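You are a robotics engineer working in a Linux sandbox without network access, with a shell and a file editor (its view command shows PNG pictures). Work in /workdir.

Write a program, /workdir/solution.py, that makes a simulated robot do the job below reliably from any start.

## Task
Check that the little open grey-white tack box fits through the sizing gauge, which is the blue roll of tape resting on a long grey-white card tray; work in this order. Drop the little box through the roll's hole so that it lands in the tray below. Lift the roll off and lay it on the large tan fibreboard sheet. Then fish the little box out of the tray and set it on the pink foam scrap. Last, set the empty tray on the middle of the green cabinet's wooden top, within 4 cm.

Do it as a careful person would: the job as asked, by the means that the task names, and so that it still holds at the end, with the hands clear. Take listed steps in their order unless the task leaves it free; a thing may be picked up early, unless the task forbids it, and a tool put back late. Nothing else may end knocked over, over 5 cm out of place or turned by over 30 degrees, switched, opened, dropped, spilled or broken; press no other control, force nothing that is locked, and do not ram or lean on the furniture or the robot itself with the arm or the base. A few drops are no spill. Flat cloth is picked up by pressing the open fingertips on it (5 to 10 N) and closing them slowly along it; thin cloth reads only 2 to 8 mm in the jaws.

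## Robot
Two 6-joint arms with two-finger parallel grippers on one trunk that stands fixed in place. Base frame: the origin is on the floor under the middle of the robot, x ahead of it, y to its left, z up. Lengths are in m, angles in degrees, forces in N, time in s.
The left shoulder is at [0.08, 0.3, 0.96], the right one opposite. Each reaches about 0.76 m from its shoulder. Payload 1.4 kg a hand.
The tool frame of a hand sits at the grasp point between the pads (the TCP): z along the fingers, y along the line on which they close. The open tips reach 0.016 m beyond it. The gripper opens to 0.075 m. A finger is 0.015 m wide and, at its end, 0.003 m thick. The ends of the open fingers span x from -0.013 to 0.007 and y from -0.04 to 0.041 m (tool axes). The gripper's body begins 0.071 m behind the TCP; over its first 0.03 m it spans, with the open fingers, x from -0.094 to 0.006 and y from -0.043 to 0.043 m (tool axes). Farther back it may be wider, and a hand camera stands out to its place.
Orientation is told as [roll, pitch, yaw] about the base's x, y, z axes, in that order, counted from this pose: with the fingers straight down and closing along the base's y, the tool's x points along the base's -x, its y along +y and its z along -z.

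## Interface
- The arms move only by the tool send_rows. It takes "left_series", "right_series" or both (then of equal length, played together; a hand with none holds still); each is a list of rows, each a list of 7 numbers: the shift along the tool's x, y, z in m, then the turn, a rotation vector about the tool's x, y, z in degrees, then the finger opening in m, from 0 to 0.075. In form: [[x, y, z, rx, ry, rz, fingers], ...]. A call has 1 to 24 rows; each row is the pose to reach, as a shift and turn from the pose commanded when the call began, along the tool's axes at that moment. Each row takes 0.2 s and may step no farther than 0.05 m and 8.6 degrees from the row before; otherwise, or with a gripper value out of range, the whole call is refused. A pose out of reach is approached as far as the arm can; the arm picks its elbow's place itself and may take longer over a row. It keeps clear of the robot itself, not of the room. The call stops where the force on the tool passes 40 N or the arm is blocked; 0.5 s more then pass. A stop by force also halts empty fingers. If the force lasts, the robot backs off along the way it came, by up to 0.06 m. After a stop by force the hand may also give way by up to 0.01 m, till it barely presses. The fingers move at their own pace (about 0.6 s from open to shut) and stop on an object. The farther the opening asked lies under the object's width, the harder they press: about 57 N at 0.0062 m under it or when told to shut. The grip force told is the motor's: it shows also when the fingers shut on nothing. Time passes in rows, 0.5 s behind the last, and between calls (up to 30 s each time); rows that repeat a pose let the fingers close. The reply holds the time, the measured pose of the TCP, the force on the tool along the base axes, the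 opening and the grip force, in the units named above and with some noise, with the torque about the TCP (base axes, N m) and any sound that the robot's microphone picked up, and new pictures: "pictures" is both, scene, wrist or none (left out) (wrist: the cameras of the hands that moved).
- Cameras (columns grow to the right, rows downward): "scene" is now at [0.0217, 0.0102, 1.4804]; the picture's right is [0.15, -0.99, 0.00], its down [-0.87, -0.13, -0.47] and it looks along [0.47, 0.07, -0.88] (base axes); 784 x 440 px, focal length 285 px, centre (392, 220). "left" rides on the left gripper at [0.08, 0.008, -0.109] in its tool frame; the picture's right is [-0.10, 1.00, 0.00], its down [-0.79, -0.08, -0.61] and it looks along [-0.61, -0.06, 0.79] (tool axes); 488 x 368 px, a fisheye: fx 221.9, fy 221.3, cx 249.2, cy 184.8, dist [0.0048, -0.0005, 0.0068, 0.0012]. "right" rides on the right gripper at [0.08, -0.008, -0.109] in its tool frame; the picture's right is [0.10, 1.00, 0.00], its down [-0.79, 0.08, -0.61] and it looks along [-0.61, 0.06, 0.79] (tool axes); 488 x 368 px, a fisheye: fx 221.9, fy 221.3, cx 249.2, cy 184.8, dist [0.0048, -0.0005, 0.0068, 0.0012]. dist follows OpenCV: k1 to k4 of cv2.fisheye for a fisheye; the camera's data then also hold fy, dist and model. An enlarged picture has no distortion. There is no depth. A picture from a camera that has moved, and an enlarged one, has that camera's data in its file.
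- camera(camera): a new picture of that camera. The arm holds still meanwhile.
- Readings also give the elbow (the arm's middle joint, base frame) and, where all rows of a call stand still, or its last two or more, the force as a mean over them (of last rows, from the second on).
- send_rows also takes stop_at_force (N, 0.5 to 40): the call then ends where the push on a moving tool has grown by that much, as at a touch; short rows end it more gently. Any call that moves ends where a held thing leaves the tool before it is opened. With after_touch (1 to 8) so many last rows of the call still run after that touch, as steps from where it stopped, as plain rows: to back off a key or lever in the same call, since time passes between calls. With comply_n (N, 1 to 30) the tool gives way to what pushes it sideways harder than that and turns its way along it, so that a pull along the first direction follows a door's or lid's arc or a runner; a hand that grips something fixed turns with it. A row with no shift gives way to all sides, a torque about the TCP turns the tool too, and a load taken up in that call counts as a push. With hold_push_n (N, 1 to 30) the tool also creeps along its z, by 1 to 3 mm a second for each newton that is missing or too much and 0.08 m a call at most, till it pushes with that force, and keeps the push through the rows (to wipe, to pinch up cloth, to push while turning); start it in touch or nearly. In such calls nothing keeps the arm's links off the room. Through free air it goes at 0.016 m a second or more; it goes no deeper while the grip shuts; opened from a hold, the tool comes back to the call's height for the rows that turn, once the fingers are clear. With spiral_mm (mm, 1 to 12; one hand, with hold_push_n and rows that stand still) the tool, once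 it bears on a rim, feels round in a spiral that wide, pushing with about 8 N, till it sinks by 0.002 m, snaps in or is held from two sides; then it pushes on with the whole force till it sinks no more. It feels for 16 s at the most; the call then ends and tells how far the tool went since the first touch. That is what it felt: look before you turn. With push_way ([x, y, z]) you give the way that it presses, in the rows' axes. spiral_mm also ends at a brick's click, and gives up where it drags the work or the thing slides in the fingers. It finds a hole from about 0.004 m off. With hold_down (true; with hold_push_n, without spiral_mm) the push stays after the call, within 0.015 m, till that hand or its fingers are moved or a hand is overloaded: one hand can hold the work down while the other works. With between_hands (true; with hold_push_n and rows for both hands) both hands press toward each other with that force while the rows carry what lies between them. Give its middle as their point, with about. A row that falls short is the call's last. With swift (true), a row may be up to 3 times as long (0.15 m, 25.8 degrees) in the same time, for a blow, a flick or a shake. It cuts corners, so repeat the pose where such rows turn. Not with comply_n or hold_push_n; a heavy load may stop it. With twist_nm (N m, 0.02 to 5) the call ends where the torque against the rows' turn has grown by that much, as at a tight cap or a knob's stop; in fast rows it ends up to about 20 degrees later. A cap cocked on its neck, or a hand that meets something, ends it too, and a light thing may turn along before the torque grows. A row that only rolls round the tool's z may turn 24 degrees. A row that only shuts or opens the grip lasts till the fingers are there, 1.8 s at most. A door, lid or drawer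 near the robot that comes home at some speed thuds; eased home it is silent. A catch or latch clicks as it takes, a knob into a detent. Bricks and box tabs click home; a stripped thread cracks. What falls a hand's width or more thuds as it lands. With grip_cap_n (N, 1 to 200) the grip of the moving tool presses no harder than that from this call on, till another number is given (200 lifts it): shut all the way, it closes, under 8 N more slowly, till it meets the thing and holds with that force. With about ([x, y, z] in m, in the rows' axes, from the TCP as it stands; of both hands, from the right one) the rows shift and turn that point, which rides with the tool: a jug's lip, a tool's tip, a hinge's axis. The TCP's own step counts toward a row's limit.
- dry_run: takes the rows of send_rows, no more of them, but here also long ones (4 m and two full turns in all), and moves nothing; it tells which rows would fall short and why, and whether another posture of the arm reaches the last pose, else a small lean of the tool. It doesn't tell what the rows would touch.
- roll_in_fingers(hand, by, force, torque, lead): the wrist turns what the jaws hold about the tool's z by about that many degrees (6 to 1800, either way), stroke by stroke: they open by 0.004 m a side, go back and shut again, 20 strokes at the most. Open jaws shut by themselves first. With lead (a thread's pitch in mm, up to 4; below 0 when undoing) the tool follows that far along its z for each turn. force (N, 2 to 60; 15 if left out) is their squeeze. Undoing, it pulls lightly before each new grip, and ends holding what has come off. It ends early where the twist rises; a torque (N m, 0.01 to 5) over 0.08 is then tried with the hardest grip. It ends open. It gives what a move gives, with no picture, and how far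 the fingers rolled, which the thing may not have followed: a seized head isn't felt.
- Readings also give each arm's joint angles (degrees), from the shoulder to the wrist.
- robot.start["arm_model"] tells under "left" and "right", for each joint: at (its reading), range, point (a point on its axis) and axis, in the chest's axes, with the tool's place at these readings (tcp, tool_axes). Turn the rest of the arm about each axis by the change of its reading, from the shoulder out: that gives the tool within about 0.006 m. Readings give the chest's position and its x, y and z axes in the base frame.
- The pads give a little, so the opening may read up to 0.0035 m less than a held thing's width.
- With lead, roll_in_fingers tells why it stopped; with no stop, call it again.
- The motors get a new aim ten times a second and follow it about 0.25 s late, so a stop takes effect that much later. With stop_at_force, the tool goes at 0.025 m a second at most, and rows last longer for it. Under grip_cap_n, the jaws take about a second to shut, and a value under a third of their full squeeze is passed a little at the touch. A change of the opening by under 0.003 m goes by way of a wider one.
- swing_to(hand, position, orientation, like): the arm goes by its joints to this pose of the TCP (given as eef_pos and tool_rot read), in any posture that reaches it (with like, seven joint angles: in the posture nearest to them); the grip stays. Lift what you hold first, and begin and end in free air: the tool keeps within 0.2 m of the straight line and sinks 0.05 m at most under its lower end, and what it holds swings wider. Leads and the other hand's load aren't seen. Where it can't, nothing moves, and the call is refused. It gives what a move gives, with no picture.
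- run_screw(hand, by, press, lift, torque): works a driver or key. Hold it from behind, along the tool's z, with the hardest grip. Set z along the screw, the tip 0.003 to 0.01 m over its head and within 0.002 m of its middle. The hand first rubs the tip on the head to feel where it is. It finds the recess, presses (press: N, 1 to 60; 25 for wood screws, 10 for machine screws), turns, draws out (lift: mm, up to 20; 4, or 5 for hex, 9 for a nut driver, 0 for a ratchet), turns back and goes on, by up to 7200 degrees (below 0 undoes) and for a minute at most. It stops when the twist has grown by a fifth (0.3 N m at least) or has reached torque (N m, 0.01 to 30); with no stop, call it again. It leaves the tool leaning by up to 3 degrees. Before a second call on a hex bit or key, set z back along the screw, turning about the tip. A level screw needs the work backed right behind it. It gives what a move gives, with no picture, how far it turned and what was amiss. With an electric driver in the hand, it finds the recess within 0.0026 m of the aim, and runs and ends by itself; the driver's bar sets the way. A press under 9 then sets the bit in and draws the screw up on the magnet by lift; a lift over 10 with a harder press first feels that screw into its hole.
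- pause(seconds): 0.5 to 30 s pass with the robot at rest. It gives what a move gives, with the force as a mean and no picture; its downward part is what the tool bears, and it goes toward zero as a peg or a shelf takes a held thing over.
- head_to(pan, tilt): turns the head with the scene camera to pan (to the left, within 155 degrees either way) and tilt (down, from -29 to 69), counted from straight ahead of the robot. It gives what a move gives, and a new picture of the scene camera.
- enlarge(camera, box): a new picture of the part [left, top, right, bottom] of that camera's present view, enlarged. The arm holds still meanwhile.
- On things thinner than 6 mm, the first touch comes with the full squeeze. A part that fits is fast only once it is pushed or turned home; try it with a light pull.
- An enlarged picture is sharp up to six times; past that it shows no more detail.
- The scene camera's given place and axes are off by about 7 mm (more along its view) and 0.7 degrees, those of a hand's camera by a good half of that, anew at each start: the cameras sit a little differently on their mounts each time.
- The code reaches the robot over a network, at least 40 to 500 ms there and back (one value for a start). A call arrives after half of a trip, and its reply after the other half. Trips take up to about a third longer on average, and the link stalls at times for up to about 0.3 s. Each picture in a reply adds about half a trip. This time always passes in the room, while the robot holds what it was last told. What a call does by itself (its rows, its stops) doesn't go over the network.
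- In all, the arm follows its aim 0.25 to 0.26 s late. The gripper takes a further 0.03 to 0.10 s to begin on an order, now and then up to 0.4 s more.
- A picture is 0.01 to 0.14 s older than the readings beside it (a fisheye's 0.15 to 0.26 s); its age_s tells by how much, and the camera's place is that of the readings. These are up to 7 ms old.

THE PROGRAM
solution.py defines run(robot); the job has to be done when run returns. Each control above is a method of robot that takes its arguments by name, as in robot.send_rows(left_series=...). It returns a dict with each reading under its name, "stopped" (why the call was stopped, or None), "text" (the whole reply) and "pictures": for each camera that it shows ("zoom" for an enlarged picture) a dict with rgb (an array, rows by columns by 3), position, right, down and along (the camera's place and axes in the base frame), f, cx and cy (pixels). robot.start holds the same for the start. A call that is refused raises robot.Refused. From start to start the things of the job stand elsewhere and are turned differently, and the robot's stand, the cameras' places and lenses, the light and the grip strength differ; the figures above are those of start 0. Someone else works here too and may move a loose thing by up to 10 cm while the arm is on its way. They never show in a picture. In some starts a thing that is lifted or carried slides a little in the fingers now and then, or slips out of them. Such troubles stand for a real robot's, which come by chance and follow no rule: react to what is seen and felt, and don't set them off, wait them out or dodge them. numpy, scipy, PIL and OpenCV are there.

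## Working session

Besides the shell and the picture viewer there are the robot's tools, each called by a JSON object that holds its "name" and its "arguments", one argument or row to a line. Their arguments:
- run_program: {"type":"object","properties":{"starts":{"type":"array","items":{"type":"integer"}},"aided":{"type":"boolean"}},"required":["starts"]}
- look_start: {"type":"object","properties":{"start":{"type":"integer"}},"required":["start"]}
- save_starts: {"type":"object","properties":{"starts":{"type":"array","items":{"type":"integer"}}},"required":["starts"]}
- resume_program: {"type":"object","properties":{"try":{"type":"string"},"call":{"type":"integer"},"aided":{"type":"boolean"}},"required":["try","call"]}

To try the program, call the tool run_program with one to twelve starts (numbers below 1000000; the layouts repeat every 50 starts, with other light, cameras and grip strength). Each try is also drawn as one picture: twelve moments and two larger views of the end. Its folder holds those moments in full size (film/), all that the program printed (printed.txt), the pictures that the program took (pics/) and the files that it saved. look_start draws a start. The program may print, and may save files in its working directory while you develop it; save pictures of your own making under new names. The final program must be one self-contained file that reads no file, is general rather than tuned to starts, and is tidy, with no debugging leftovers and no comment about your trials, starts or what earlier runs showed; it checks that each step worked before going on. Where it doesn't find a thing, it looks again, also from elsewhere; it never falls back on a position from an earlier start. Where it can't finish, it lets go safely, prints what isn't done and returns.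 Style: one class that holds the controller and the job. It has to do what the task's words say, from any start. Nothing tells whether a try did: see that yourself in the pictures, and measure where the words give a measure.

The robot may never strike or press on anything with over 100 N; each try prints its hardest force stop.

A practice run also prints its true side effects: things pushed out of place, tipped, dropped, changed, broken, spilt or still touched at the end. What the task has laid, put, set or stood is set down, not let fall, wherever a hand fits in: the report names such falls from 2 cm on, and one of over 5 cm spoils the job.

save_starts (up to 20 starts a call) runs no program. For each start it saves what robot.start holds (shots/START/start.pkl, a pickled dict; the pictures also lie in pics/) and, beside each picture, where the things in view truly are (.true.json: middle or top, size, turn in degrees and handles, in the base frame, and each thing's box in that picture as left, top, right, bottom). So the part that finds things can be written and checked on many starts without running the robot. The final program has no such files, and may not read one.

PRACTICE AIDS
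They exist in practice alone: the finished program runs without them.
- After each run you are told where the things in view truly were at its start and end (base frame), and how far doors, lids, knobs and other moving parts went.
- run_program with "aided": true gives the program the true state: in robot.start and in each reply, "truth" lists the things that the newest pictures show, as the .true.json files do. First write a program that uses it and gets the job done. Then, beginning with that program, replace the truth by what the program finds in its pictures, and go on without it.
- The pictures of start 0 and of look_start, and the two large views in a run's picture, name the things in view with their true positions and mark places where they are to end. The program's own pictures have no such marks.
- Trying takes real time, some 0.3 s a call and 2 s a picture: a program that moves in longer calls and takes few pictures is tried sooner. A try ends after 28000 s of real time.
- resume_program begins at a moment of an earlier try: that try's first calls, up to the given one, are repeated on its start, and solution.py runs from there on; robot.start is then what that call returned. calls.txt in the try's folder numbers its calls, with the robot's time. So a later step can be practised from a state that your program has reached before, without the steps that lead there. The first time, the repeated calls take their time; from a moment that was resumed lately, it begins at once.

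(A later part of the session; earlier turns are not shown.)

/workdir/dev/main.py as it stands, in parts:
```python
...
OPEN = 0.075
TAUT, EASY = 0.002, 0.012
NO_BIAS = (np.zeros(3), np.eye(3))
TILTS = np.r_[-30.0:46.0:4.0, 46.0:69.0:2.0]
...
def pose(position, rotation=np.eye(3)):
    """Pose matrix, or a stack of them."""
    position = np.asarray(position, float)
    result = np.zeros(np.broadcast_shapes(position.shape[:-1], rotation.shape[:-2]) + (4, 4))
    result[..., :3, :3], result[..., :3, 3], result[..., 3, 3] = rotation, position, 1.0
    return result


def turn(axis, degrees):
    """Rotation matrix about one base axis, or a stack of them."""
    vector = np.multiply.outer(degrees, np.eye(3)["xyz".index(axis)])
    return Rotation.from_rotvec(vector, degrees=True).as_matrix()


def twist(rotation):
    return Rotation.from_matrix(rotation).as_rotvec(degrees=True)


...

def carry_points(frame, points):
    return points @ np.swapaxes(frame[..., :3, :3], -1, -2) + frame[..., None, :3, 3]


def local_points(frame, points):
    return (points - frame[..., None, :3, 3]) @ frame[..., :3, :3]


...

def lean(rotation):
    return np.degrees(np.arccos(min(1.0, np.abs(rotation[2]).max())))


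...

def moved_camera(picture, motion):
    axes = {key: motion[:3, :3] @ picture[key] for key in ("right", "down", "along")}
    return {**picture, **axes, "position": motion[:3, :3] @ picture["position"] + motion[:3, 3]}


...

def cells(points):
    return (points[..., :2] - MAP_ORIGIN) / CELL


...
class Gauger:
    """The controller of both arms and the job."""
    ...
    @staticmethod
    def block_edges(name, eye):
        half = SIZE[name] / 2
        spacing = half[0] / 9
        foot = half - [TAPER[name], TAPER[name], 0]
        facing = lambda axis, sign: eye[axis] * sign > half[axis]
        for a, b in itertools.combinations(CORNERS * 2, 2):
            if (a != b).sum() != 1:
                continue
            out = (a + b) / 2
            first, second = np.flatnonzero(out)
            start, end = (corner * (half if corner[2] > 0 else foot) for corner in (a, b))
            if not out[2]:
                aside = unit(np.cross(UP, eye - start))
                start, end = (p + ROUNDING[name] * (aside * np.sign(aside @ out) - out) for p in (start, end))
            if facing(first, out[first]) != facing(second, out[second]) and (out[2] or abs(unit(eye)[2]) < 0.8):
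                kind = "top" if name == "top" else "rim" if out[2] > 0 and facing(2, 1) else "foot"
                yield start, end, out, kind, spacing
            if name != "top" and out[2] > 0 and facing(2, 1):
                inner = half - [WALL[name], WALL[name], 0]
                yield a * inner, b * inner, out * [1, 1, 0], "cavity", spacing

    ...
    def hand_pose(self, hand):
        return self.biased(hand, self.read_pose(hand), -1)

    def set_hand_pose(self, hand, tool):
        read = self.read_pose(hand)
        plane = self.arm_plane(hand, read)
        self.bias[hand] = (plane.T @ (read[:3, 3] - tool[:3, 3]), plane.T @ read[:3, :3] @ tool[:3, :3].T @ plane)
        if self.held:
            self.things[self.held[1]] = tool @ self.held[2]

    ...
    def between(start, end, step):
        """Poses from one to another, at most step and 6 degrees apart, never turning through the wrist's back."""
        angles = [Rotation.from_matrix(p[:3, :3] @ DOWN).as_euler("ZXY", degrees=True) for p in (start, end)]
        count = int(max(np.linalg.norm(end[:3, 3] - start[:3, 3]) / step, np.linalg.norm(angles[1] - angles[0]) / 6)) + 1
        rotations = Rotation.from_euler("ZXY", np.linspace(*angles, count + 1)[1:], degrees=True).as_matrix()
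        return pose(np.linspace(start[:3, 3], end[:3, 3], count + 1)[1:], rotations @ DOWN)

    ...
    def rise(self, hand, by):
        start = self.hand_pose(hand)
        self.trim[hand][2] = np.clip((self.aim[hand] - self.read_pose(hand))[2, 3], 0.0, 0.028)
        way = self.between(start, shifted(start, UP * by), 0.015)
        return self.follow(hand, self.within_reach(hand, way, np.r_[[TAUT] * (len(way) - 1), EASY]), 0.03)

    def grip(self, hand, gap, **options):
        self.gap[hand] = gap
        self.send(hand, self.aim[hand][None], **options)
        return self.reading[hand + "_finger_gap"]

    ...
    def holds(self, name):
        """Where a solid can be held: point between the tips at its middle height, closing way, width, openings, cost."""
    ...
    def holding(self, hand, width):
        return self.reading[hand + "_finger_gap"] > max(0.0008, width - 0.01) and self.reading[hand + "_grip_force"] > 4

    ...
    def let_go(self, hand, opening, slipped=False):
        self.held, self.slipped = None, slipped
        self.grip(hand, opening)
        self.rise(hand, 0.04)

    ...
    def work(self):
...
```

```bash
cd /workdir; sed -n 680,1010p dev/main.py
```

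```text
        middle = np.array([moments["m10"] / moments["m00"], moments["m01"] / moments["m00"], TOP_Z + FLAT])
        self.things[name], self.outline[name] = pose(middle), points - middle

    # ---------------------------------------------------------- looks from a hand

    def calibrate_camera(self, hand):
        """Find where the hand's camera sits on its mount, from the fingertips in its picture."""
        tips = self.hand_pose(hand) @ pose(TIP)
        picture = self.picture(hand, tips[:3, 3], 0.058)
        start = self.search(hand, picture, [tips], 0.012)[0]
        frame, quality = self.refine(hand, picture, start, tips, [0.005] * 3 + [0.4] * 3)
        if quality > 0.5:
            self.mount[hand] = tips[:3, :3].T @ (tips[:3, 3] - frame[:3, 3])

    def look_at(self, hand, name):
        """Correct where the hand is from a thing seen near its surveyed place.  False if it is not there.

        The tray stands in for a box that lies in it.  After failed attempts, the look is wider and less strict.
        """
        landmark = "tray" if name == "box" and self.box_in_tray() else name
        known, reach, strict = self.things[landmark], 0.055 if self.missed else 0.035, len(self.missed) < 2
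        picture = self.picture(hand, known[:3, 3], self.radius(landmark) + reach - 0.01)
        spread = (0.006, 2.0) if name in FLATS else (0.015, 5.0)
        seen, quality = self.fit(landmark, picture, known, reach, spread, (0, -7, 7), (0, -0.012, 0.012))
        fix = known @ np.linalg.inv(seen)
        tool = fix @ picture["tool"]
        error = np.linalg.inv(self.read_pose(hand)) @ tool
        plausible = (np.linalg.norm(error[:3, 3]) < 0.04 and np.linalg.norm(twist(error[:3, :3])) < 14
                     and np.linalg.norm((tool - picture["tool"])[:3, 3]) < reach)
        if not plausible or quality < (0.6 if strict and name in SOLIDS else 0.45):
            return False
        self.set_hand_pose(hand, tool)
        if quality > 0.7:
            self.sure_bias[hand] = self.bias[hand]
        if landmark == name or not strict:
            return True
        picture, box = {**moved_camera(picture, fix), "tool": tool}, self.things[name]
        return self.refine(name, picture, box, box, [0.003, 0.003, 0.001, 1.0, 1.0, 3.0])[1] > 0.33

    def look_in_hand(self, hand):
        """Measure how the held thing sits in the fingers, where it can only slide along the pads and swing on them."""
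        _, name, seat = self.held
        tool = self.hand_pose(hand)
        picture = self.picture(hand, (tool @ seat)[:3, 3], self.radius(name) + 0.015)
        guesses = [tool @ pose(PIVOT, turn("y", swing)) @ pose(-PIVOT) @ seat for swing in (0, -10, 10, -22, 22)]
        spread = [0.004, 0.001, 0.004, 1.5, 8.0, 1.5]
        fits = [self.refine(name, picture, start, guesses[0], spread, tool[:3, :3])
                for start in [guesses[0], *self.search(name, picture, guesses, 0.012)]]
        counts = [len(self.seen_edges(name, frame, picture, picture)[0]) for frame, _ in fits]
        scores = [quality * np.sqrt(count / (max(counts) + 1)) - 10 * np.linalg.norm((frame - guesses[0])[:3, 3])
                  - 0.008 * np.linalg.norm(twist(frame[:3, :3] @ guesses[0][:3, :3].T))
                  for (frame, quality), count in zip(fits, counts)]
        seen, quality = fits[np.argmax(scores)]
        if quality > 0.45:
            self.held = (hand, name, np.linalg.inv(tool) @ seen)
            self.things[name] = seen

    # -------------------------------------------------------------------- motion

    @staticmethod
    def shoulder(hand):
        return np.array([0.06, 0.3 * SIDE[hand], 0.96])

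    def read_pose(self, hand):
        rotation = Rotation.from_euler("xyz", self.reading[hand + "_tool_rot"], degrees=True).as_matrix()
        return pose(self.reading[hand + "_eef_pos"], rotation @ DOWN)

    def arm_plane(self, hand, tools):
        away = tools[..., :3, 3] - self.shoulder(hand)
        return turn("z", np.degrees(np.arctan2(away[..., 1], away[..., 0])))

    def biased(self, hand, tools, sign=1):
        """What the readings say when the hand truly stands at these poses; with sign -1, the reverse."""
        offset, rotation = self.bias[hand]
        plane = self.arm_plane(hand, tools)
        rotation = plane @ (rotation if sign > 0 else rotation.T) @ np.swapaxes(plane, -1, -2)
        return pose(tools[..., :3, 3] + sign * plane @ offset, rotation @ tools[..., :3, :3])

    def hand_pose(self, hand):
        return self.biased(hand, self.read_pose(hand), -1)

    def set_hand_pose(self, hand, tool):
        read = self.read_pose(hand)
        plane = self.arm_plane(hand, read)
        self.bias[hand] = (plane.T @ (read[:3, 3] - tool[:3, 3]), plane.T @ read[:3, :3] @ tool[:3, :3].T @ plane)
        if self.held:
            self.things[self.held[1]] = tool @ self.held[2]

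    def posture(self, hand, tools):
        """Inverse kinematics: the stretch left in the arm, the wrist's pitch, and the least room to any joint limit."""
        tools = self.biased(hand, tools)
        wrist = pose(tools[..., :3, 3] + tools[..., :3, :3] @ [-0.044, 0, -0.1664])
        plane = np.swapaxes(self.arm_plane(hand, wrist), -1, -2)
        axes = plane @ tools[..., :3, :3]
        out, _, rise = np.moveaxis((plane @ (wrist[..., :3, 3] - self.shoulder(hand))[..., None])[..., 0], -1, 0)
        slope = np.arctan2(axes[..., 2, 2], axes[..., 0, 2])
        out, rise = out - 0.02 - 0.074 * np.cos(slope), rise - 0.074 * np.sin(slope)
        upper, fore, span = 0.264, 0.2522, np.hypot(out, rise)
        bend = np.arccos(np.clip((span ** 2 - upper ** 2 - fore ** 2) / (2 * upper * fore), -1, 1))
        lift = np.arctan2(rise, out) + np.arctan2(fore * np.sin(bend), upper + fore * np.cos(bend))
        pitch = np.degrees(lift - bend - slope) - 13.76
        across = axes[..., 0, :] * np.sin(slope)[..., None] - axes[..., 2, :] * np.cos(slope)[..., None]
        roll = np.degrees(np.arctan2(across[..., 1], across[..., 0]))
        yaw = np.degrees(np.arcsin(np.clip(axes[..., 1, 2], -1, 1)))
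        room = np.minimum.reduce([88 - np.abs(pitch), 118 - np.abs(roll), 70 - np.abs(yaw), 160 - np.degrees(bend)])
        return upper + fore - span, pitch, room

    def send(self, hand, aims, **options):
        """Command a series of poses as read.  False if that was refused, or the arm was stopped or fell short."""
        self.parked.discard(hand)
        for first in range(0, len(aims), 24):
            chunk = aims[first:first + 24]
            steps = np.linalg.inv(self.aim[hand]) @ chunk
            rows = np.c_[steps[:, :3, 3], twist(steps[:, :3, :3]), np.full(len(steps), self.gap[hand])]
            try:
                self.reading = self.robot.send_rows(**{hand + "_series": rows.tolist()}, **options)
            except self.robot.Refused:
                return False
            self.aim[hand], stopped = chunk[-1], self.reading["stopped"]
            if stopped:
                break
        self.settle(hand)
        if self.held:
            self.things[self.held[1]] = self.hand_pose(self.held[0]) @ self.held[2]
        if stopped or np.linalg.norm((self.read_pose(hand) - self.aim[hand])[:3, 3] + self.trim[hand]) > 0.035:
            self.aim[hand], self.trim[hand] = self.read_pose(hand), np.zeros(3)
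            return False
        return True

    def settle(self, hand):
        """Wait till the soft arm has come to rest, so that readings and pictures agree."""
        for _ in range(6):
            before = self.read_pose(hand)
            self.reading = self.robot.pause(seconds=0.5)
            if np.linalg.norm((self.read_pose(hand) - before)[:3, 3]) < 0.002:
                break

    @staticmethod
    def between(start, end, step):
        """Poses from one to another, at most step and 6 degrees apart, never turning through the wrist's back."""
        angles = [Rotation.from_matrix(p[:3, :3] @ DOWN).as_euler("ZXY", degrees=True) for p in (start, end)]
        count = int(max(np.linalg.norm(end[:3, 3] - start[:3, 3]) / step, np.linalg.norm(angles[1] - angles[0]) / 6)) + 1
        rotations = Rotation.from_euler("ZXY", np.linspace(*angles, count + 1)[1:], degrees=True).as_matrix()
        return pose(np.linspace(start[:3, 3], end[:3, 3], count + 1)[1:], rotations @ DOWN)

    def within_reach(self, hand, tools, spare=EASY):
        """The poses, drawn toward the shoulder or tilted outward where the arm could not take them.

        The arm is unsteady with a nearly straight elbow, so it keeps this much stretch to spare.
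        """
        tools = tools.copy()
        for _ in range(40):
            stretch, pitch, _ = self.posture(hand, tools)
            far, steep = stretch < spare, pitch > 86
            if not (far | steep).any():
                break
            plane = self.arm_plane(hand, tools)
            tools[..., :3, 3] -= 0.002 * plane[..., :3, 0] * far[..., None]
            outward = plane @ turn("y", -1.0 * steep) @ np.swapaxes(plane, -1, -2)
            tools[..., :3, :3] = outward @ tools[..., :3, :3]
        return tools

    def follow(self, hand, tools, step, **options):
        """Move through true poses."""
        stops = [self.aim[hand], *shifted(self.biased(hand, tools), self.trim[hand])]
        return self.send(hand, np.vstack([self.between(a, b, step) for a, b in zip(stops, stops[1:])]), **options)

    def approach(self, hand, tool, tolerance, tries=3, **options):
        """Move straight to a nearby pose, then make up for what the joints' friction holds back."""
        gain, last = np.full(3, 0.8), np.zeros(3)
        for _ in range(tries + 1):
            if not self.follow(hand, tool[None], 0.012, **options):
                return False
            miss = tool[:3, 3] - self.hand_pose(hand)[:3, 3]
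            if np.linalg.norm(miss[:2]) < tolerance[0] and abs(miss[2]) < tolerance[1]:
                break
            overshot = miss * last < 0
            gain[overshot] *= (last / (last - miss + 1e-9))[overshot]
            self.trim[hand], last = np.clip(self.trim[hand] + gain * miss, -0.014, [0.014, 0.014, 0.028]), miss
        return True

    def travel(self, hand, goal):
        """Move to a pose, rising no higher on the way than the things on the top require."""
        start = self.hand_pose(hand)
        margin = 0.012 if self.held else 0.03
        for rise in np.arange(0, 0.13, 0.015):
            level = max(start[2, 3], goal[2, 3]) + rise
            high = [shifted(frame, UP * (level - frame[2, 3])) for frame in (start, goal)]
            across = self.within_reach(hand, self.between(*high, 0.015))
            if self.clearance(across, self.gap[hand], *(self.held or ())[1:]).min() > margin:
                break
        ascent = self.between(start, high[0], 0.02) if level > start[2, 3] + 0.004 else []
        descent = self.between(high[1], goal, 0.02) if level > goal[2, 3] + 0.004 else []
        way = np.array([*ascent, *self.between(*high, 0.028 if self.held else 0.04), *descent])
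        spare = np.where(np.arange(len(way)) < len(ascent), TAUT, EASY)
        self.trim[hand] = np.zeros(3)
        return self.follow(hand, self.within_reach(hand, way, spare), 0.048)

    def rise(self, hand, by):
        start = self.hand_pose(hand)
        self.trim[hand][2] = np.clip((self.aim[hand] - self.read_pose(hand))[2, 3], 0.0, 0.028)
        way = self.between(start, shifted(start, UP * by), 0.015)
        return self.follow(hand, self.within_reach(hand, way, np.r_[[TAUT] * (len(way) - 1), EASY]), 0.03)

    def grip(self, hand, gap, **options):
        self.gap[hand] = gap
        self.send(hand, self.aim[hand][None], **options)
        return self.reading[hand + "_finger_gap"]

    def park(self, hand, aside=False):
        """Take an empty hand out of the head camera's view of the top."""
        if hand in self.parked and not aside:
            return
        goal = pose([0.22 if aside else 0.28, 0.3 * SIDE[hand], 1.0], turn("y", -25) @ DOWN)
        for _ in range(3):
            low = 0.97 - self.hand_pose(hand)[2, 3]
            if (low < 0.01 or self.rise(hand, low)) and self.travel(hand, goal):
                break
        self.parked.add(hand)

    # ------------------------------------------------------------------ planning

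    def clearance(self, tools, gap, own=None, seat=None):
        """For each tool pose, the least room that the hand and what it carries have to the solids.

        Only the hand's own thing may come between the fingers.  With a seat, it is carried there.
        """
        carried = None if seat is None else own
        room = np.full(len(tools), 0.05)
        for name in SOLIDS:
            if name in self.things and name != carried:
                points = carry_points(self.things[name], self.shell[name])
                points = points[points[:, 2] > self.things[name][2, 3]]
                room = np.minimum(room, self.hand_distance(local_points(tools, points), gap, name == own).min(-1))
                if carried:
                    inside = local_points(tools @ seat, points)
                    room = np.minimum(room, self.solid_distance(carried, inside, hollow=False).min(-1))
        return np.minimum(room, self.camera_room(tools, carried))

    def camera_room(self, tools, carried=None):
        """The room under the hand's camera and the back of its body."""
        camera = carry_points(tools, CAMERA[None])[:, 0]
        heel = carry_points(tools, np.array([[-0.094, y, -0.064] for y in (-0.07, 0.07)]))
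        room = np.minimum(camera[:, 2] - CAMERA_RADIUS, heel[..., 2].min(-1)) - TOP_Z
        for name in SOLIDS:
            if name in self.things and name != carried:
                distance = self.solid_distance(name, local_points(self.things[name], camera), hollow=False)
                room = np.minimum(room, distance - CAMERA_RADIUS - 0.004)
        return room

    def reach_cost(self, hand, tools, lift, carried=None):
        """How poorly the arm suits each pose and a straight lift from it; infinite where it cannot."""
        stretch, _, room = self.posture(hand, tools)
        raised_stretch, _, raised_room = self.posture(hand, shifted(tools, UP * lift))
        stretch, room = np.minimum(stretch, raised_stretch), np.minimum(room, raised_room)
        camera = self.camera_room(tools, carried)
        other = np.linalg.norm(tools[:, :2, 3] - [0.28, -0.3 * SIDE[hand]], axis=1)
        possible = ((stretch > TAUT) & (room > 3) & (camera > 0.005) & (other > 0.21)
                    & (carry_points(tools, CAMERA[None])[:, 0, 0] > 0.16))
        tilt = np.degrees(np.arctan2(-tools[:, 2, 0], -tools[:, 2, 2]))
        cost = (1.5 * shortfall(stretch, 0.03) + 2.5 * shortfall(stretch, EASY) + shortfall(room, 25)
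                + 3 * shortfall(camera, 0.025) + ((tilt - 24) / 35) ** 2)
        return np.where(possible, cost, np.inf)

    @staticmethod
    def room_cost(room):
        return np.where(room > -0.002, 4 * shortfall(room, 0.007), np.inf)

    def holds(self, name):
        """Where a solid can be held: point between the tips at its middle height, closing way, width, openings, cost."""
        frame, size = self.things[name], SIZE[name]
        middle = frame[:3, 3]
        if name == "roll":
            for out in circle(24) @ frame[:3, :3].T:
                for sign in (-1, 1):
                    yield middle + out * (size[0] - WALL[name]) / 2, sign * out, WALL[name], (0.046,), 0.0
            return
        up = np.abs(frame[2, :3]).argmax()
        for close, run in itertools.permutations({0, 1, 2} - {up}):
            way, along = frame[:3, close], frame[:3, run]
            for sign in (-1, 1):
                if name == "box":
                    openings = [min(OPEN, size[close] + spare) for spare in (0.03, 0.016, 0.011)]
                    for share in (0, -0.15, 0.15, -0.3, 0.3):
                        cost = 0.5 * (size[close] > 0.04) + 8 * share ** 2
                        yield middle + along * share * size[run], sign * way, size[close], openings, cost
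                if frame[2, 2] > 0.7:
                    shares = (0, -0.2, 0.2) if name == "box" else (0, -0.15, 0.15, -0.3, 0.3)
                    for side, share in itertools.product((-1, 1), shares):
                        out = (size[close] - WALL[name]) / 2 - 0.6 * TAPER[name]
                        point = middle + way * side * out + along * share * size[run]
                        square = sign * unit(way - frame[:3, 2] * side * np.tan(np.radians(FLARE[name])))
                        if name == "box":
                            yield point, square, WALL[name], (0.016, 0.011), 2.0 + 8 * share ** 2
                        else:
                            yield point, square, WALL[name], (0.03,), 0.3 * (close == 0) + 4 * share ** 2

    def grasps(self, name):
        """The grasps of a solid that an arm can take, cheapest first: cost, hand, tool pose, opening, width."""
        frame = self.things[name]
        thickness = np.abs(frame[2, :3]) @ SIZE[name] if lean(frame[:3, :3]) < 1 else SIZE[name][2]
        found = []
        for point, way, width, openings, cost in self.holds(name):
            depth = min(0.019, thickness - (0.005 if width == WALL[name] else 0.003))
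            depth -= 0.006 * np.abs(np.sin(np.radians(TILTS)))[:, None]
            forward = unit(np.cross(way, UP))
            rotations = np.c_[forward, way, np.cross(forward, way)] @ turn("y", -TILTS) @ DOWN
            tips = point + UP * (thickness / 2 - depth) + forward * 0.55 * depth * np.tan(np.radians(TILTS))[:, None]
            tools = pose(tips - rotations @ TIP, rotations)
            lift = self.free_level(name) - tips[0, 2]
            for missed in self.missed:
                alike = np.linalg.norm(twist(rotations @ missed[:3, :3].T), axis=1) < 20
                cost = cost + 1.5 * (alike & (np.linalg.norm((tools - missed)[:, :3, 3], axis=1) < 0.012))
            costs = {hand: cost + self.reach_cost(hand, tools, lift) for hand in SIDE}
            if not np.isfinite(list(costs.values())).any():
                continue
            rooms = np.array([self.room_cost(self.clearance(tools, opening, name)) + 0.15 * k
                              for k, opening in enumerate(openings)])
            for hand, total in costs.items():
                total = total + rooms.min(0)
                found += [(total[i], hand, tools[i], openings[rooms[:, i].argmin()], width)
                          for i in np.flatnonzero(np.isfinite(total))]
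        return sorted(found, key=lambda grasp: grasp[0])

    def free_level(self, name):
        """The height above which fingers are clear of a thing and of whatever it lies in."""
        if name == "box" and "tray" in self.things and self.box_in_tray():
            return self.height("tray")
        return self.height(name)

    def spots(self, name, goal):
```

```bash
cd /workdir; sed -n 1010,1330p dev/main.py
```

```text
    def spots(self, name, goal):
        """Where a thing's bottom may come for a goal, what each spot costs, and the cost of covering each cell."""
        top = self.depth_map("top")
        cover = 20.0 * (top < 0)
        for flat in FLATS:
            if flat in self.things:
                inside = self.depth_map(flat) > 0
                cover += 5.0 * ~inside if flat == goal else 8.0 * inside
        if goal == "roll":
            depths = np.array([0.022, 0.018, 0.014, 0.010])
            points = np.array([[*self.things["roll"][:2, 3], self.height("roll") - depth] for depth in depths])
            return points, (depths[0] - depths) * 80, np.zeros(MAP_SHAPE)
        if goal == "tray":
            return np.array([[*self.things["tray"][:2, 3], self.height("tray")]]), np.zeros(1), cover
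        if goal in SIDE:
            points = self.floor_plan[::12, ::12].reshape(-1, 3) - UP * FLAT
            points = points[self.on_map(top, points) > self.radius(name) + 0.03]
            for other in SOLIDS:
                if other != name and other in self.things:
                    distance = self.solid_distance(other, local_points(self.things[other], points), hollow=False)
                    points = points[distance > self.radius(name) + 0.02]
            reach = {hand: np.linalg.norm((points - self.shoulder(hand))[:, :2], axis=1) for hand in SIDE}
            cost = ((reach[goal] - 0.45) / 0.06) ** 2 + (np.maximum(np.maximum(*reach.values()) - 0.55, 0) / 0.06) ** 2
            cost += self.on_map(cover, points)
            best = np.argsort(cost)[:40]
            return points[best], cost[best], cover
        middle = self.things[goal][:3, 3]
        step = 0.01 if goal == "sheet" else 0.007
        offsets = np.array([[x, y, 0] for x, y in itertools.product(np.arange(-9, 10) * step, repeat=2)])
        distance = np.linalg.norm(offsets, axis=1)
        cost = (distance / (2.4 * step)) ** 2
        if goal == "top":
            points, allowed = middle * [1, 1, 0] + UP * TOP_Z + offsets, distance < 0.026
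        else:
            points = middle + offsets
            depth = self.on_map(self.depth_map(goal), points)
            cost += 400 * np.maximum(MARGIN[goal] + 0.008 - depth, 0)
            allowed = (depth > 0.6 * MARGIN[goal]) & (self.on_map(top, points) > 0.5 * self.radius(name))
            cover += 4.0 * (np.linalg.norm(self.floor_plan - self.things["top"][:3, 3], axis=2) < 0.075)
        return points[allowed], cost[allowed], cover

    def placement(self, hand, name, seat, opening, goal, spots, limit=np.inf, near=None):
        """The cheapest tool pose that puts a thing, held as seat tells, at a goal: cost and pose, or None."""
        points, point_cost, cover = spots
        headings = np.arange(-150.0, 151.0, 5.0 if goal == "roll" else 10.0)
        sideways = np.degrees(np.arcsin(seat[1, 2])) if abs(seat[1, 2]) < 0.4 else 0.0
        tilt_rotations = turn("x", sideways) @ turn("y", -TILTS) @ DOWN
        leans = np.degrees(np.arccos(np.clip((tilt_rotations @ seat[:3, :3])[:, 2, 2], -1, 1)))
        lean_cost = self.lean_cost(name, goal, leans)
        usable = np.isfinite(lean_cost)
        if not usable.any() or not len(points):
            return None
        rotations = (turn("z", headings)[:, None] @ tilt_rotations[usable]).reshape(-1, 3, 3)
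        turned = rotations @ seat[:3, :3]
        cost = np.tile(lean_cost[usable], len(headings))
        if goal == "roll":
            cost += (1 - (turned[:, :, 0] @ self.things["tray"][:3, 0]) ** 2) ** 0.7 * 8
        if near is not None:
            cost += np.linalg.norm(twist(rotations @ near[:3, :3].T), axis=1) / 30
        cost = cost[:, None] + point_cost
        which, where = np.nonzero(cost < limit)
        if not len(which):
            return None
        drop = -(turned[:, 2] @ self.shell[name].T).min(1)
        fingers = rotations[:, 2] @ (TIP - seat[:3, 3]) - 0.007 * np.abs(rotations[:, 2, 0])
        frames = pose(points[where] + UP * np.maximum(drop, -fingers)[which, None], turned[which])
        tools = frames @ np.linalg.inv(seat)
        cost = cost[which, where] + self.reach_cost(hand, tools, 0.025 if goal == "roll" else 0.012, name)
        order = np.argsort(cost)
        best = None
        footprint = np.vstack([self.shell[name][::8] * share for share in (1.0, 0.6)])
        for first in range(0, len(order), 150):
            batch = order[first:first + 150]
            batch = batch[cost[batch] < limit]
            if not len(batch):
                break
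            room = self.clearance(tools[batch], opening, name, seat) - (0.0 if goal in SOLIDS else 0.008)
            total = (cost[batch] + self.room_cost(room)
                     + self.on_map(cover, carry_points(frames[batch], footprint)).mean(1))
            if total.min() < limit:
                limit = total.min()
                best = (limit, tools[batch[total.argmin()]])
        return best

    def lean_cost(self, name, goal, leans):
        """The cost of letting a thing go at these angles from upright; once it is held, a little more is allowed.

        On a free spot a tumbled box may tip onto its bottom from a steep angle, or else be stood on a side.
        """
        if goal == "roll":
            return np.where(leans < 14, (leans / 5) ** 2, np.inf)
        slack = 8 if self.held else 0
        most, cost = 36 if name == "box" else 22, (leans / 9) ** 2
        if name == "box" and goal in SIDE:
            most, cost = 50, np.minimum(cost, 3 + leans / 9)
            if leans.min() > most + slack:
                on_side = (4 if self.overturned else 18) + ((leans - 90) / 9) ** 2
                return np.where(np.abs(leans - 90) < 16 + slack, on_side, np.inf)
        return np.where(leans < most + slack, cost, np.inf)

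    def plan(self, name, goal):
        """The best grasp for taking a thing to a goal, with that goal.

        Where that would be a strain, the thing first goes to a free spot, for the arm nearer the goal to take it anew.
        """
        grasps = self.grasps(name)
        self.overturned = self.things[name][2, 2] < -0.5
        helper = min(SIDE, key=lambda hand: np.linalg.norm(self.things[goal][:3, 3] - self.shoulder(hand)))
        choices = [(goal, 18.0), (helper, 25.0), (goal, 60.0)]
        for aim, limit in choices[::2] + choices[1:2] if self.relayed else choices:
            spots, best = self.spots(name, aim), None
            for cost, hand, tool, opening, width in grasps[:400]:
                if cost >= limit:
                    break
                seat = np.linalg.inv(tool) @ self.things[name]
                result = self.placement(hand, name, seat, self.release_gap(width), aim, spots, limit - cost)
                if result:
                    best, limit = (hand, tool, opening, width, aim), cost + result[0]
            if best:
                return best
        return None

    @staticmethod
    def release_gap(width):
        return width + (0.009 if width > 0.03 else 0.016)

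    # -------------------------------------------------------------- manipulation

    def pick(self, name, hand, tool, opening, width):
        """Take a thing by a planned grasp and lift it clear.  True if it is in the fingers."""
        clear = self.free_level(name) - (tool @ pose(TIP))[2, 3]
        above = lambda height: self.within_reach(hand, shifted(tool, UP * (clear + height)), TAUT)
        reachable = lambda: np.isfinite(self.reach_cost(hand, tool[None], clear - 0.01)[0])
        self.gap[hand] = opening if hand in self.mount else 0.06
        if not self.travel(hand, above(0.045)):
            return False
        if hand not in self.mount:
            self.calibrate_camera(hand)
        if not (self.look_at(hand, name) and reachable()):
            return False
        self.gap[hand] = opening
        for _ in range(3):
            if not self.approach(hand, above(0.014), (0.004, 0.01), 1):
                return False
            before = self.hand_pose(hand)
            if not (self.look_at(hand, name) and reachable()):
                return False
            if np.linalg.norm((self.hand_pose(hand) - before)[:2, 3]) < 0.004:
                break
        if not (self.approach(hand, above(0.008), (0.0015, 0.005))
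                and self.approach(hand, tool, (0.003, 0.0025), 2, stop_at_force=20)):
            return False
        gap = self.grip(hand, 0.0, grip_cap_n=40 if name == "roll" else 25)
        too_thick = gap > width + (0.006 if name == "roll" else 0.002 if width == WALL[name] else 0.0)
        if too_thick or not self.holding(hand, width):
            self.grip(hand, opening)
            return False
        gripping = shifted(tool, UP * (self.hand_pose(hand) - tool)[2, 3])
        self.held = (hand, name, np.linalg.inv(gripping) @ self.things[name])
        if not (self.rise(hand, clear + 0.018) and self.holding(hand, width)):
            return False
        self.look_in_hand(hand)
        return True

    def holding(self, hand, width):
        return self.reading[hand + "_finger_gap"] > max(0.0008, width - 0.01) and self.reading[hand + "_grip_force"] > 4

    def place(self, name, hand, width, goal):
        """Carry the held thing to its goal, line it up there by sight, and let it go."""
        opening = self.release_gap(width)
        sunk = lambda tool: (self.height("roll") - carry_points(tool @ self.held[2], self.shell[name])[:, 2].min()
                             if goal == "roll" else 0.0)
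        tool = None
        for height in (0.03, 0.012, None) if goal == "roll" else (0.025, None):
            result = self.placement(hand, name, self.held[2], opening, goal, self.spots(name, goal), near=tool)
            if result is None:
                return False
            tool = result[1]
            if height is None:
                break
            hover = self.within_reach(hand, shifted(tool, UP * (sunk(tool) + height)), TAUT)
            far = np.linalg.norm((hover - self.hand_pose(hand))[:2, 3]) > 0.025
            if not (self.travel(hand, hover) if far else self.approach(hand, hover, (0.002, 0.006), 1)):
                return False
            if not self.holding(hand, width):
                return False
            self.look_in_hand(hand)
            if goal in SOLIDS + FLATS and not self.look_at(hand, goal) and (goal in SOLIDS or not self.missed):
                return False
        hover = self.within_reach(hand, shifted(tool, UP * (sunk(tool) + 0.009)), TAUT)
        if not self.approach(hand, hover, (0.0015 if goal == "roll" else 0.004, 0.005)):
            return False
        if goal == "roll":
            if not self.approach(hand, tool, (0.003, 0.005), 2, stop_at_force=20):
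                return False
            self.box_dropped = True
        else:
            self.lower(hand, tool)
        self.let_go(hand, opening)
        return True

    def lower(self, hand, tool):
        """Sink past the pose at which the held thing touches down, till it has swung level on the pads and stands."""
        _, name, seat = self.held
        frame, pivot = tool @ seat, (tool @ pose(PIVOT))[:3, 3]
        points = carry_points(frame, self.shell[name])
        level = pivot[2] + ((points - pivot) @ (levelled(frame[:3, :3]) @ frame[:3, :3].T)[2]).min()
        fingers = (tool @ pose(TIP))[2, 3] - 0.007 * abs(tool[2, 0]) - 0.002
        sink = min(min(level, fingers) - points[:, 2].min(), self.camera_room(tool[None], name)[0] - 0.006)
        goal = shifted(tool, -UP * (max(sink, 0.0) + 0.003))
        for _ in range(2):
            arrived = self.approach(hand, goal, (0.006, 0.004), 1, stop_at_force=15)
            if arrived or self.hand_pose(hand)[2, 3] < goal[2, 3] + 0.006:
                break

    def let_go(self, hand, opening, slipped=False):
        self.held, self.slipped = None, slipped
        self.grip(hand, opening)
        self.rise(hand, 0.04)

    def give_up(self, hand, name, width, taken):
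        """After a failed move, stand whatever is still held on a free spot, or else back where it was taken."""
        if not self.held:
            return
        opening = self.release_gap(width)
        for goal in (hand, *SIDE, None):
            if not self.holding(hand, width):
                break
            result = goal and self.placement(hand, name, self.held[2], opening, goal, self.spots(name, goal))
            tool = result[1] if result else taken
            hover = self.within_reach(hand, shifted(tool, UP * (0.02 if result else 0.035)), TAUT)
            if (result or not goal) and self.travel(hand, hover) and self.approach(hand, hover, (0.004, 0.01), 1):
                self.lower(hand, tool)
                break
        self.let_go(hand, opening, slipped=not self.holding(hand, width))

    def transfer(self, name, goal):
        """One attempt to take a thing to its goal.  False if no way to do so is in reach."""
        plan = self.plan(name, goal)
        if plan is None:
            self.bias, self.sure_bias = dict.fromkeys(SIDE, NO_BIAS), dict.fromkeys(SIDE, NO_BIAS)
            plan = self.plan(name, goal)
        if plan is None:
            return False
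        hand, tool, opening, width, aim = plan
        if not (self.pick(name, hand, tool, opening, width) and self.place(name, hand, width, aim)):
            self.missed.append(tool)
            self.give_up(hand, name, width, tool)
            self.bias[hand] = self.sure_bias[hand]
        elif aim != goal:
            self.relayed = True
        return True

    # ----------------------------------------------------------------------- job

    def roll_on_tray(self):
        return "roll" in self.things and self.height("roll") > TOP_Z + 0.04

    def box_in_tray(self):
        if "box" not in self.things:
            return self.box_dropped
        x, y, z = local_points(self.things["tray"], self.things["box"][None, :3, 3])[0]
        return abs(x) < SIZE["tray"][0] / 2 - 0.008 and abs(y) < SIZE["tray"][1] / 2 - 0.008 and z < 0.014

    def is_done(self, name, goal, strictness=1.0):
        """Whether the last survey shows a thing at its goal: in the tray, or standing level and well inside."""
        if not {"top", "tray", goal} <= set(self.things):
            return False
        if goal == "roll":
            return self.box_in_tray()
        if name not in self.things or name == "box" and self.box_in_tray():
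            return False
        frame = self.things[name]
        if goal == "tray":
            x, y, _ = local_points(self.things["tray"], frame[None, :3, 3])[0]
            return self.roll_on_tray() and abs(x) < 0.035 and abs(y) < 0.018
        upright = abs(frame[2, 2]) if name == "roll" else frame[2, 2]
        if upright < 0.98 or self.height(name) > TOP_Z + SIZE[name][2] + 0.01:
            return False
        if goal == "top":
            return np.linalg.norm((frame - self.things["top"])[:2, 3]) < 0.04 - 0.012 * strictness
        return self.on_map(self.depth_map(goal), frame[:3, 3]) > MARGIN[goal] * strictness

    def do_step(self, name, goal):
        """Act and survey again until a step is seen to be done.

        A thing that has merely fallen onto its place is set down anew, and a roll that has left the tray goes back on
        it before the box is dropped.
        """
        self.missed, self.relayed, self.slipped = [], False, False
        for _ in range(10):
            if self.is_done(name, goal) and (goal == "roll" or not self.slipped):
                return True
            move = ("roll", "tray") if goal == "roll" and not self.is_done("roll", "tray") else (name, goal)
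            if not ({"top", "tray", name, goal} <= set(self.things) and self.transfer(*move)):
                break
            self.survey()
            if goal == "roll":
                self.box_dropped = "box" not in self.things or self.is_done(name, goal)
        return self.is_done(name, goal, 0.4)

    def work(self):
        steps = [("box", "roll", "drop the box through the roll into the tray"),
                 ("roll", "sheet", "lay the roll on the fibreboard sheet"),
                 ("box", "foam", "set the box on the foam scrap"),
                 ("tray", "top", "set the tray on the middle of the top")]
        self.survey()
        for index, (name, goal, _) in enumerate(steps + steps[1:]):
            if not self.do_step(name, goal):
                left = steps[index:] if index < len(steps) else [steps[index - len(steps) + 1]]
                print("Not done: " + "; ".join(words for _, _, words in left) + ".")
                return
        print("Done: the box passed the gauge, and roll, box and tray are in their places.")


def run(robot):
    Gauger(robot).work()
```

```bash
cd /workdir; cp dev/main.py dev/main_v8.py; python - <<'EOF'
import ast
p='dev/main.py'
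s=open(p).read()
old=s
def rep(a,b):
    global s
    assert s.count(a)==1,(a,s.count(a))
    s=s.replace(a,b)
def doc(sig,text):
    ind=' '*(len(sig)-len(sig.lstrip())+4)
    rep(sig+'\n',sig+'\n'+ind+'"""'+text+'"""\n')
rep('''        count = int(max(np.linalg.norm(end[:3, 3] - start[:3, 3]) / step, np.linalg.norm(angles[1] - angles[0]) / 6)) + 1
''','''        shift, swing = np.linalg.norm(end[:3, 3] - start[:3, 3]), np.linalg.norm(angles[1] - angles[0])
        count = int(max(shift / step, swing / 6)) + 1
''')
rep('"""Where a solid can be held: point between the tips at its middle height, closing way, width, openings, cost."""',
    '"""Where a solid can be held: mid-height point between the tips, closing way, width, openings, cost."""')
rep('TAUT, EASY = 0.002, 0.012\n','TAUT, EASY = 0.002, 0.012  # the least and the comfortable stretch to spare in an arm\n')
doc('def twist(rotation):','Rotation vector of a rotation matrix.')
doc('def carry_points(frame, points):',"Points given in a frame, told in the frame's parent.")
doc('def local_points(frame, points):',"Points given in a frame's parent, told in the frame.")
doc('def lean(rotation):','How far a rotation is from resting on a face.')
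doc('def moved_camera(picture, motion):',"The picture with its camera's place and axes carried along by a motion.")
doc('def cells(points):','Column and row of points in the plan view.')
doc('    def block_edges(name, eye):','The outline and rim of a box-shaped solid as an eye in its frame sees them.')
doc('    def hand_pose(self, hand):','Where the hand truly is, as far as its last look tells.')
doc('    def set_hand_pose(self, hand, tool):',"Learn the readings' bias from the hand's true pose.")
doc('    def rise(self, hand, by):','Move straight up.')
doc('    def grip(self, hand, gap, **options):','Open or shut the fingers in place; gives the opening reached.')
doc('    def holding(self, hand, width):','Whether the fingers still press on something of about this width.')
doc('    def let_go(self, hand, opening, slipped=False):','Open the fingers and draw the hand clear.')
doc('    def work(self):','Do the steps in their order, then make sure that each end state still holds.')
open(p,'w').write(s)
EOF
awk 'length>120{print FILENAME": "FNR": "length}' dev/main.py; diff dev/main_v8.py dev/main.py; cp dev/main.py solution.py; python -c "
import solution, numpy as np
a=solution.pose([0.3,0.1,1.0],solution.DOWN); b=solution.pose([0.4,0.1,1.0],solution.turn('z',40)@solution.DOWN)
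print(solution.Gauger.between(a,b,0.02).shape)"; grep -nE "open\(|pickle|truth|imwrite|save|debug|TODO" solution.py
```

```text
40c40
< TAUT, EASY = 0.002, 0.012
---
> TAUT, EASY = 0.002, 0.012  # the least and the comfortable stretch to spare in an arm
73a74
>     """Rotation vector of a rotation matrix."""
81a83
>     """Points given in a frame, told in the frame's parent."""
85a88
>     """Points given in a frame's parent, told in the frame."""
99a103
>     """How far a rotation is from resting on a face."""
127a132
>     """The picture with its camera's place and axes carried along by a motion."""
151a157
>     """Column and row of points in the plan view."""
257a264
>         """The outline and rim of a box-shaped solid as an eye in its frame sees them."""
758a766
>         """Where the hand truly is, as far as its last look tells."""
761a770
>         """Learn the readings' bias from the hand's true pose."""
821c830,831
<         count = int(max(np.linalg.norm(end[:3, 3] - start[:3, 3]) / step, np.linalg.norm(angles[1] - angles[0]) / 6)) + 1
---
>         shift, swing = np.linalg.norm(end[:3, 3] - start[:3, 3]), np.linalg.norm(angles[1] - angles[0])
>         count = int(max(shift / step, swing / 6)) + 1
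878a889
>         """Move straight up."""
884a896
>         """Open or shut the fingers in place; gives the opening reached."""
949c961
<         """Where a solid can be held: point between the tips at its middle height, closing way, width, openings, cost."""
---
>         """Where a solid can be held: mid-height point between the tips, closing way, width, openings, cost."""
1174a1187
>         """Whether the fingers still press on something of about this width."""
1225a1239
>         """Open the fingers and draw the hand clear."""
1311a1326
>         """Do the steps in their order, then make sure that each end state still holds."""
(7, 4, 4)
```

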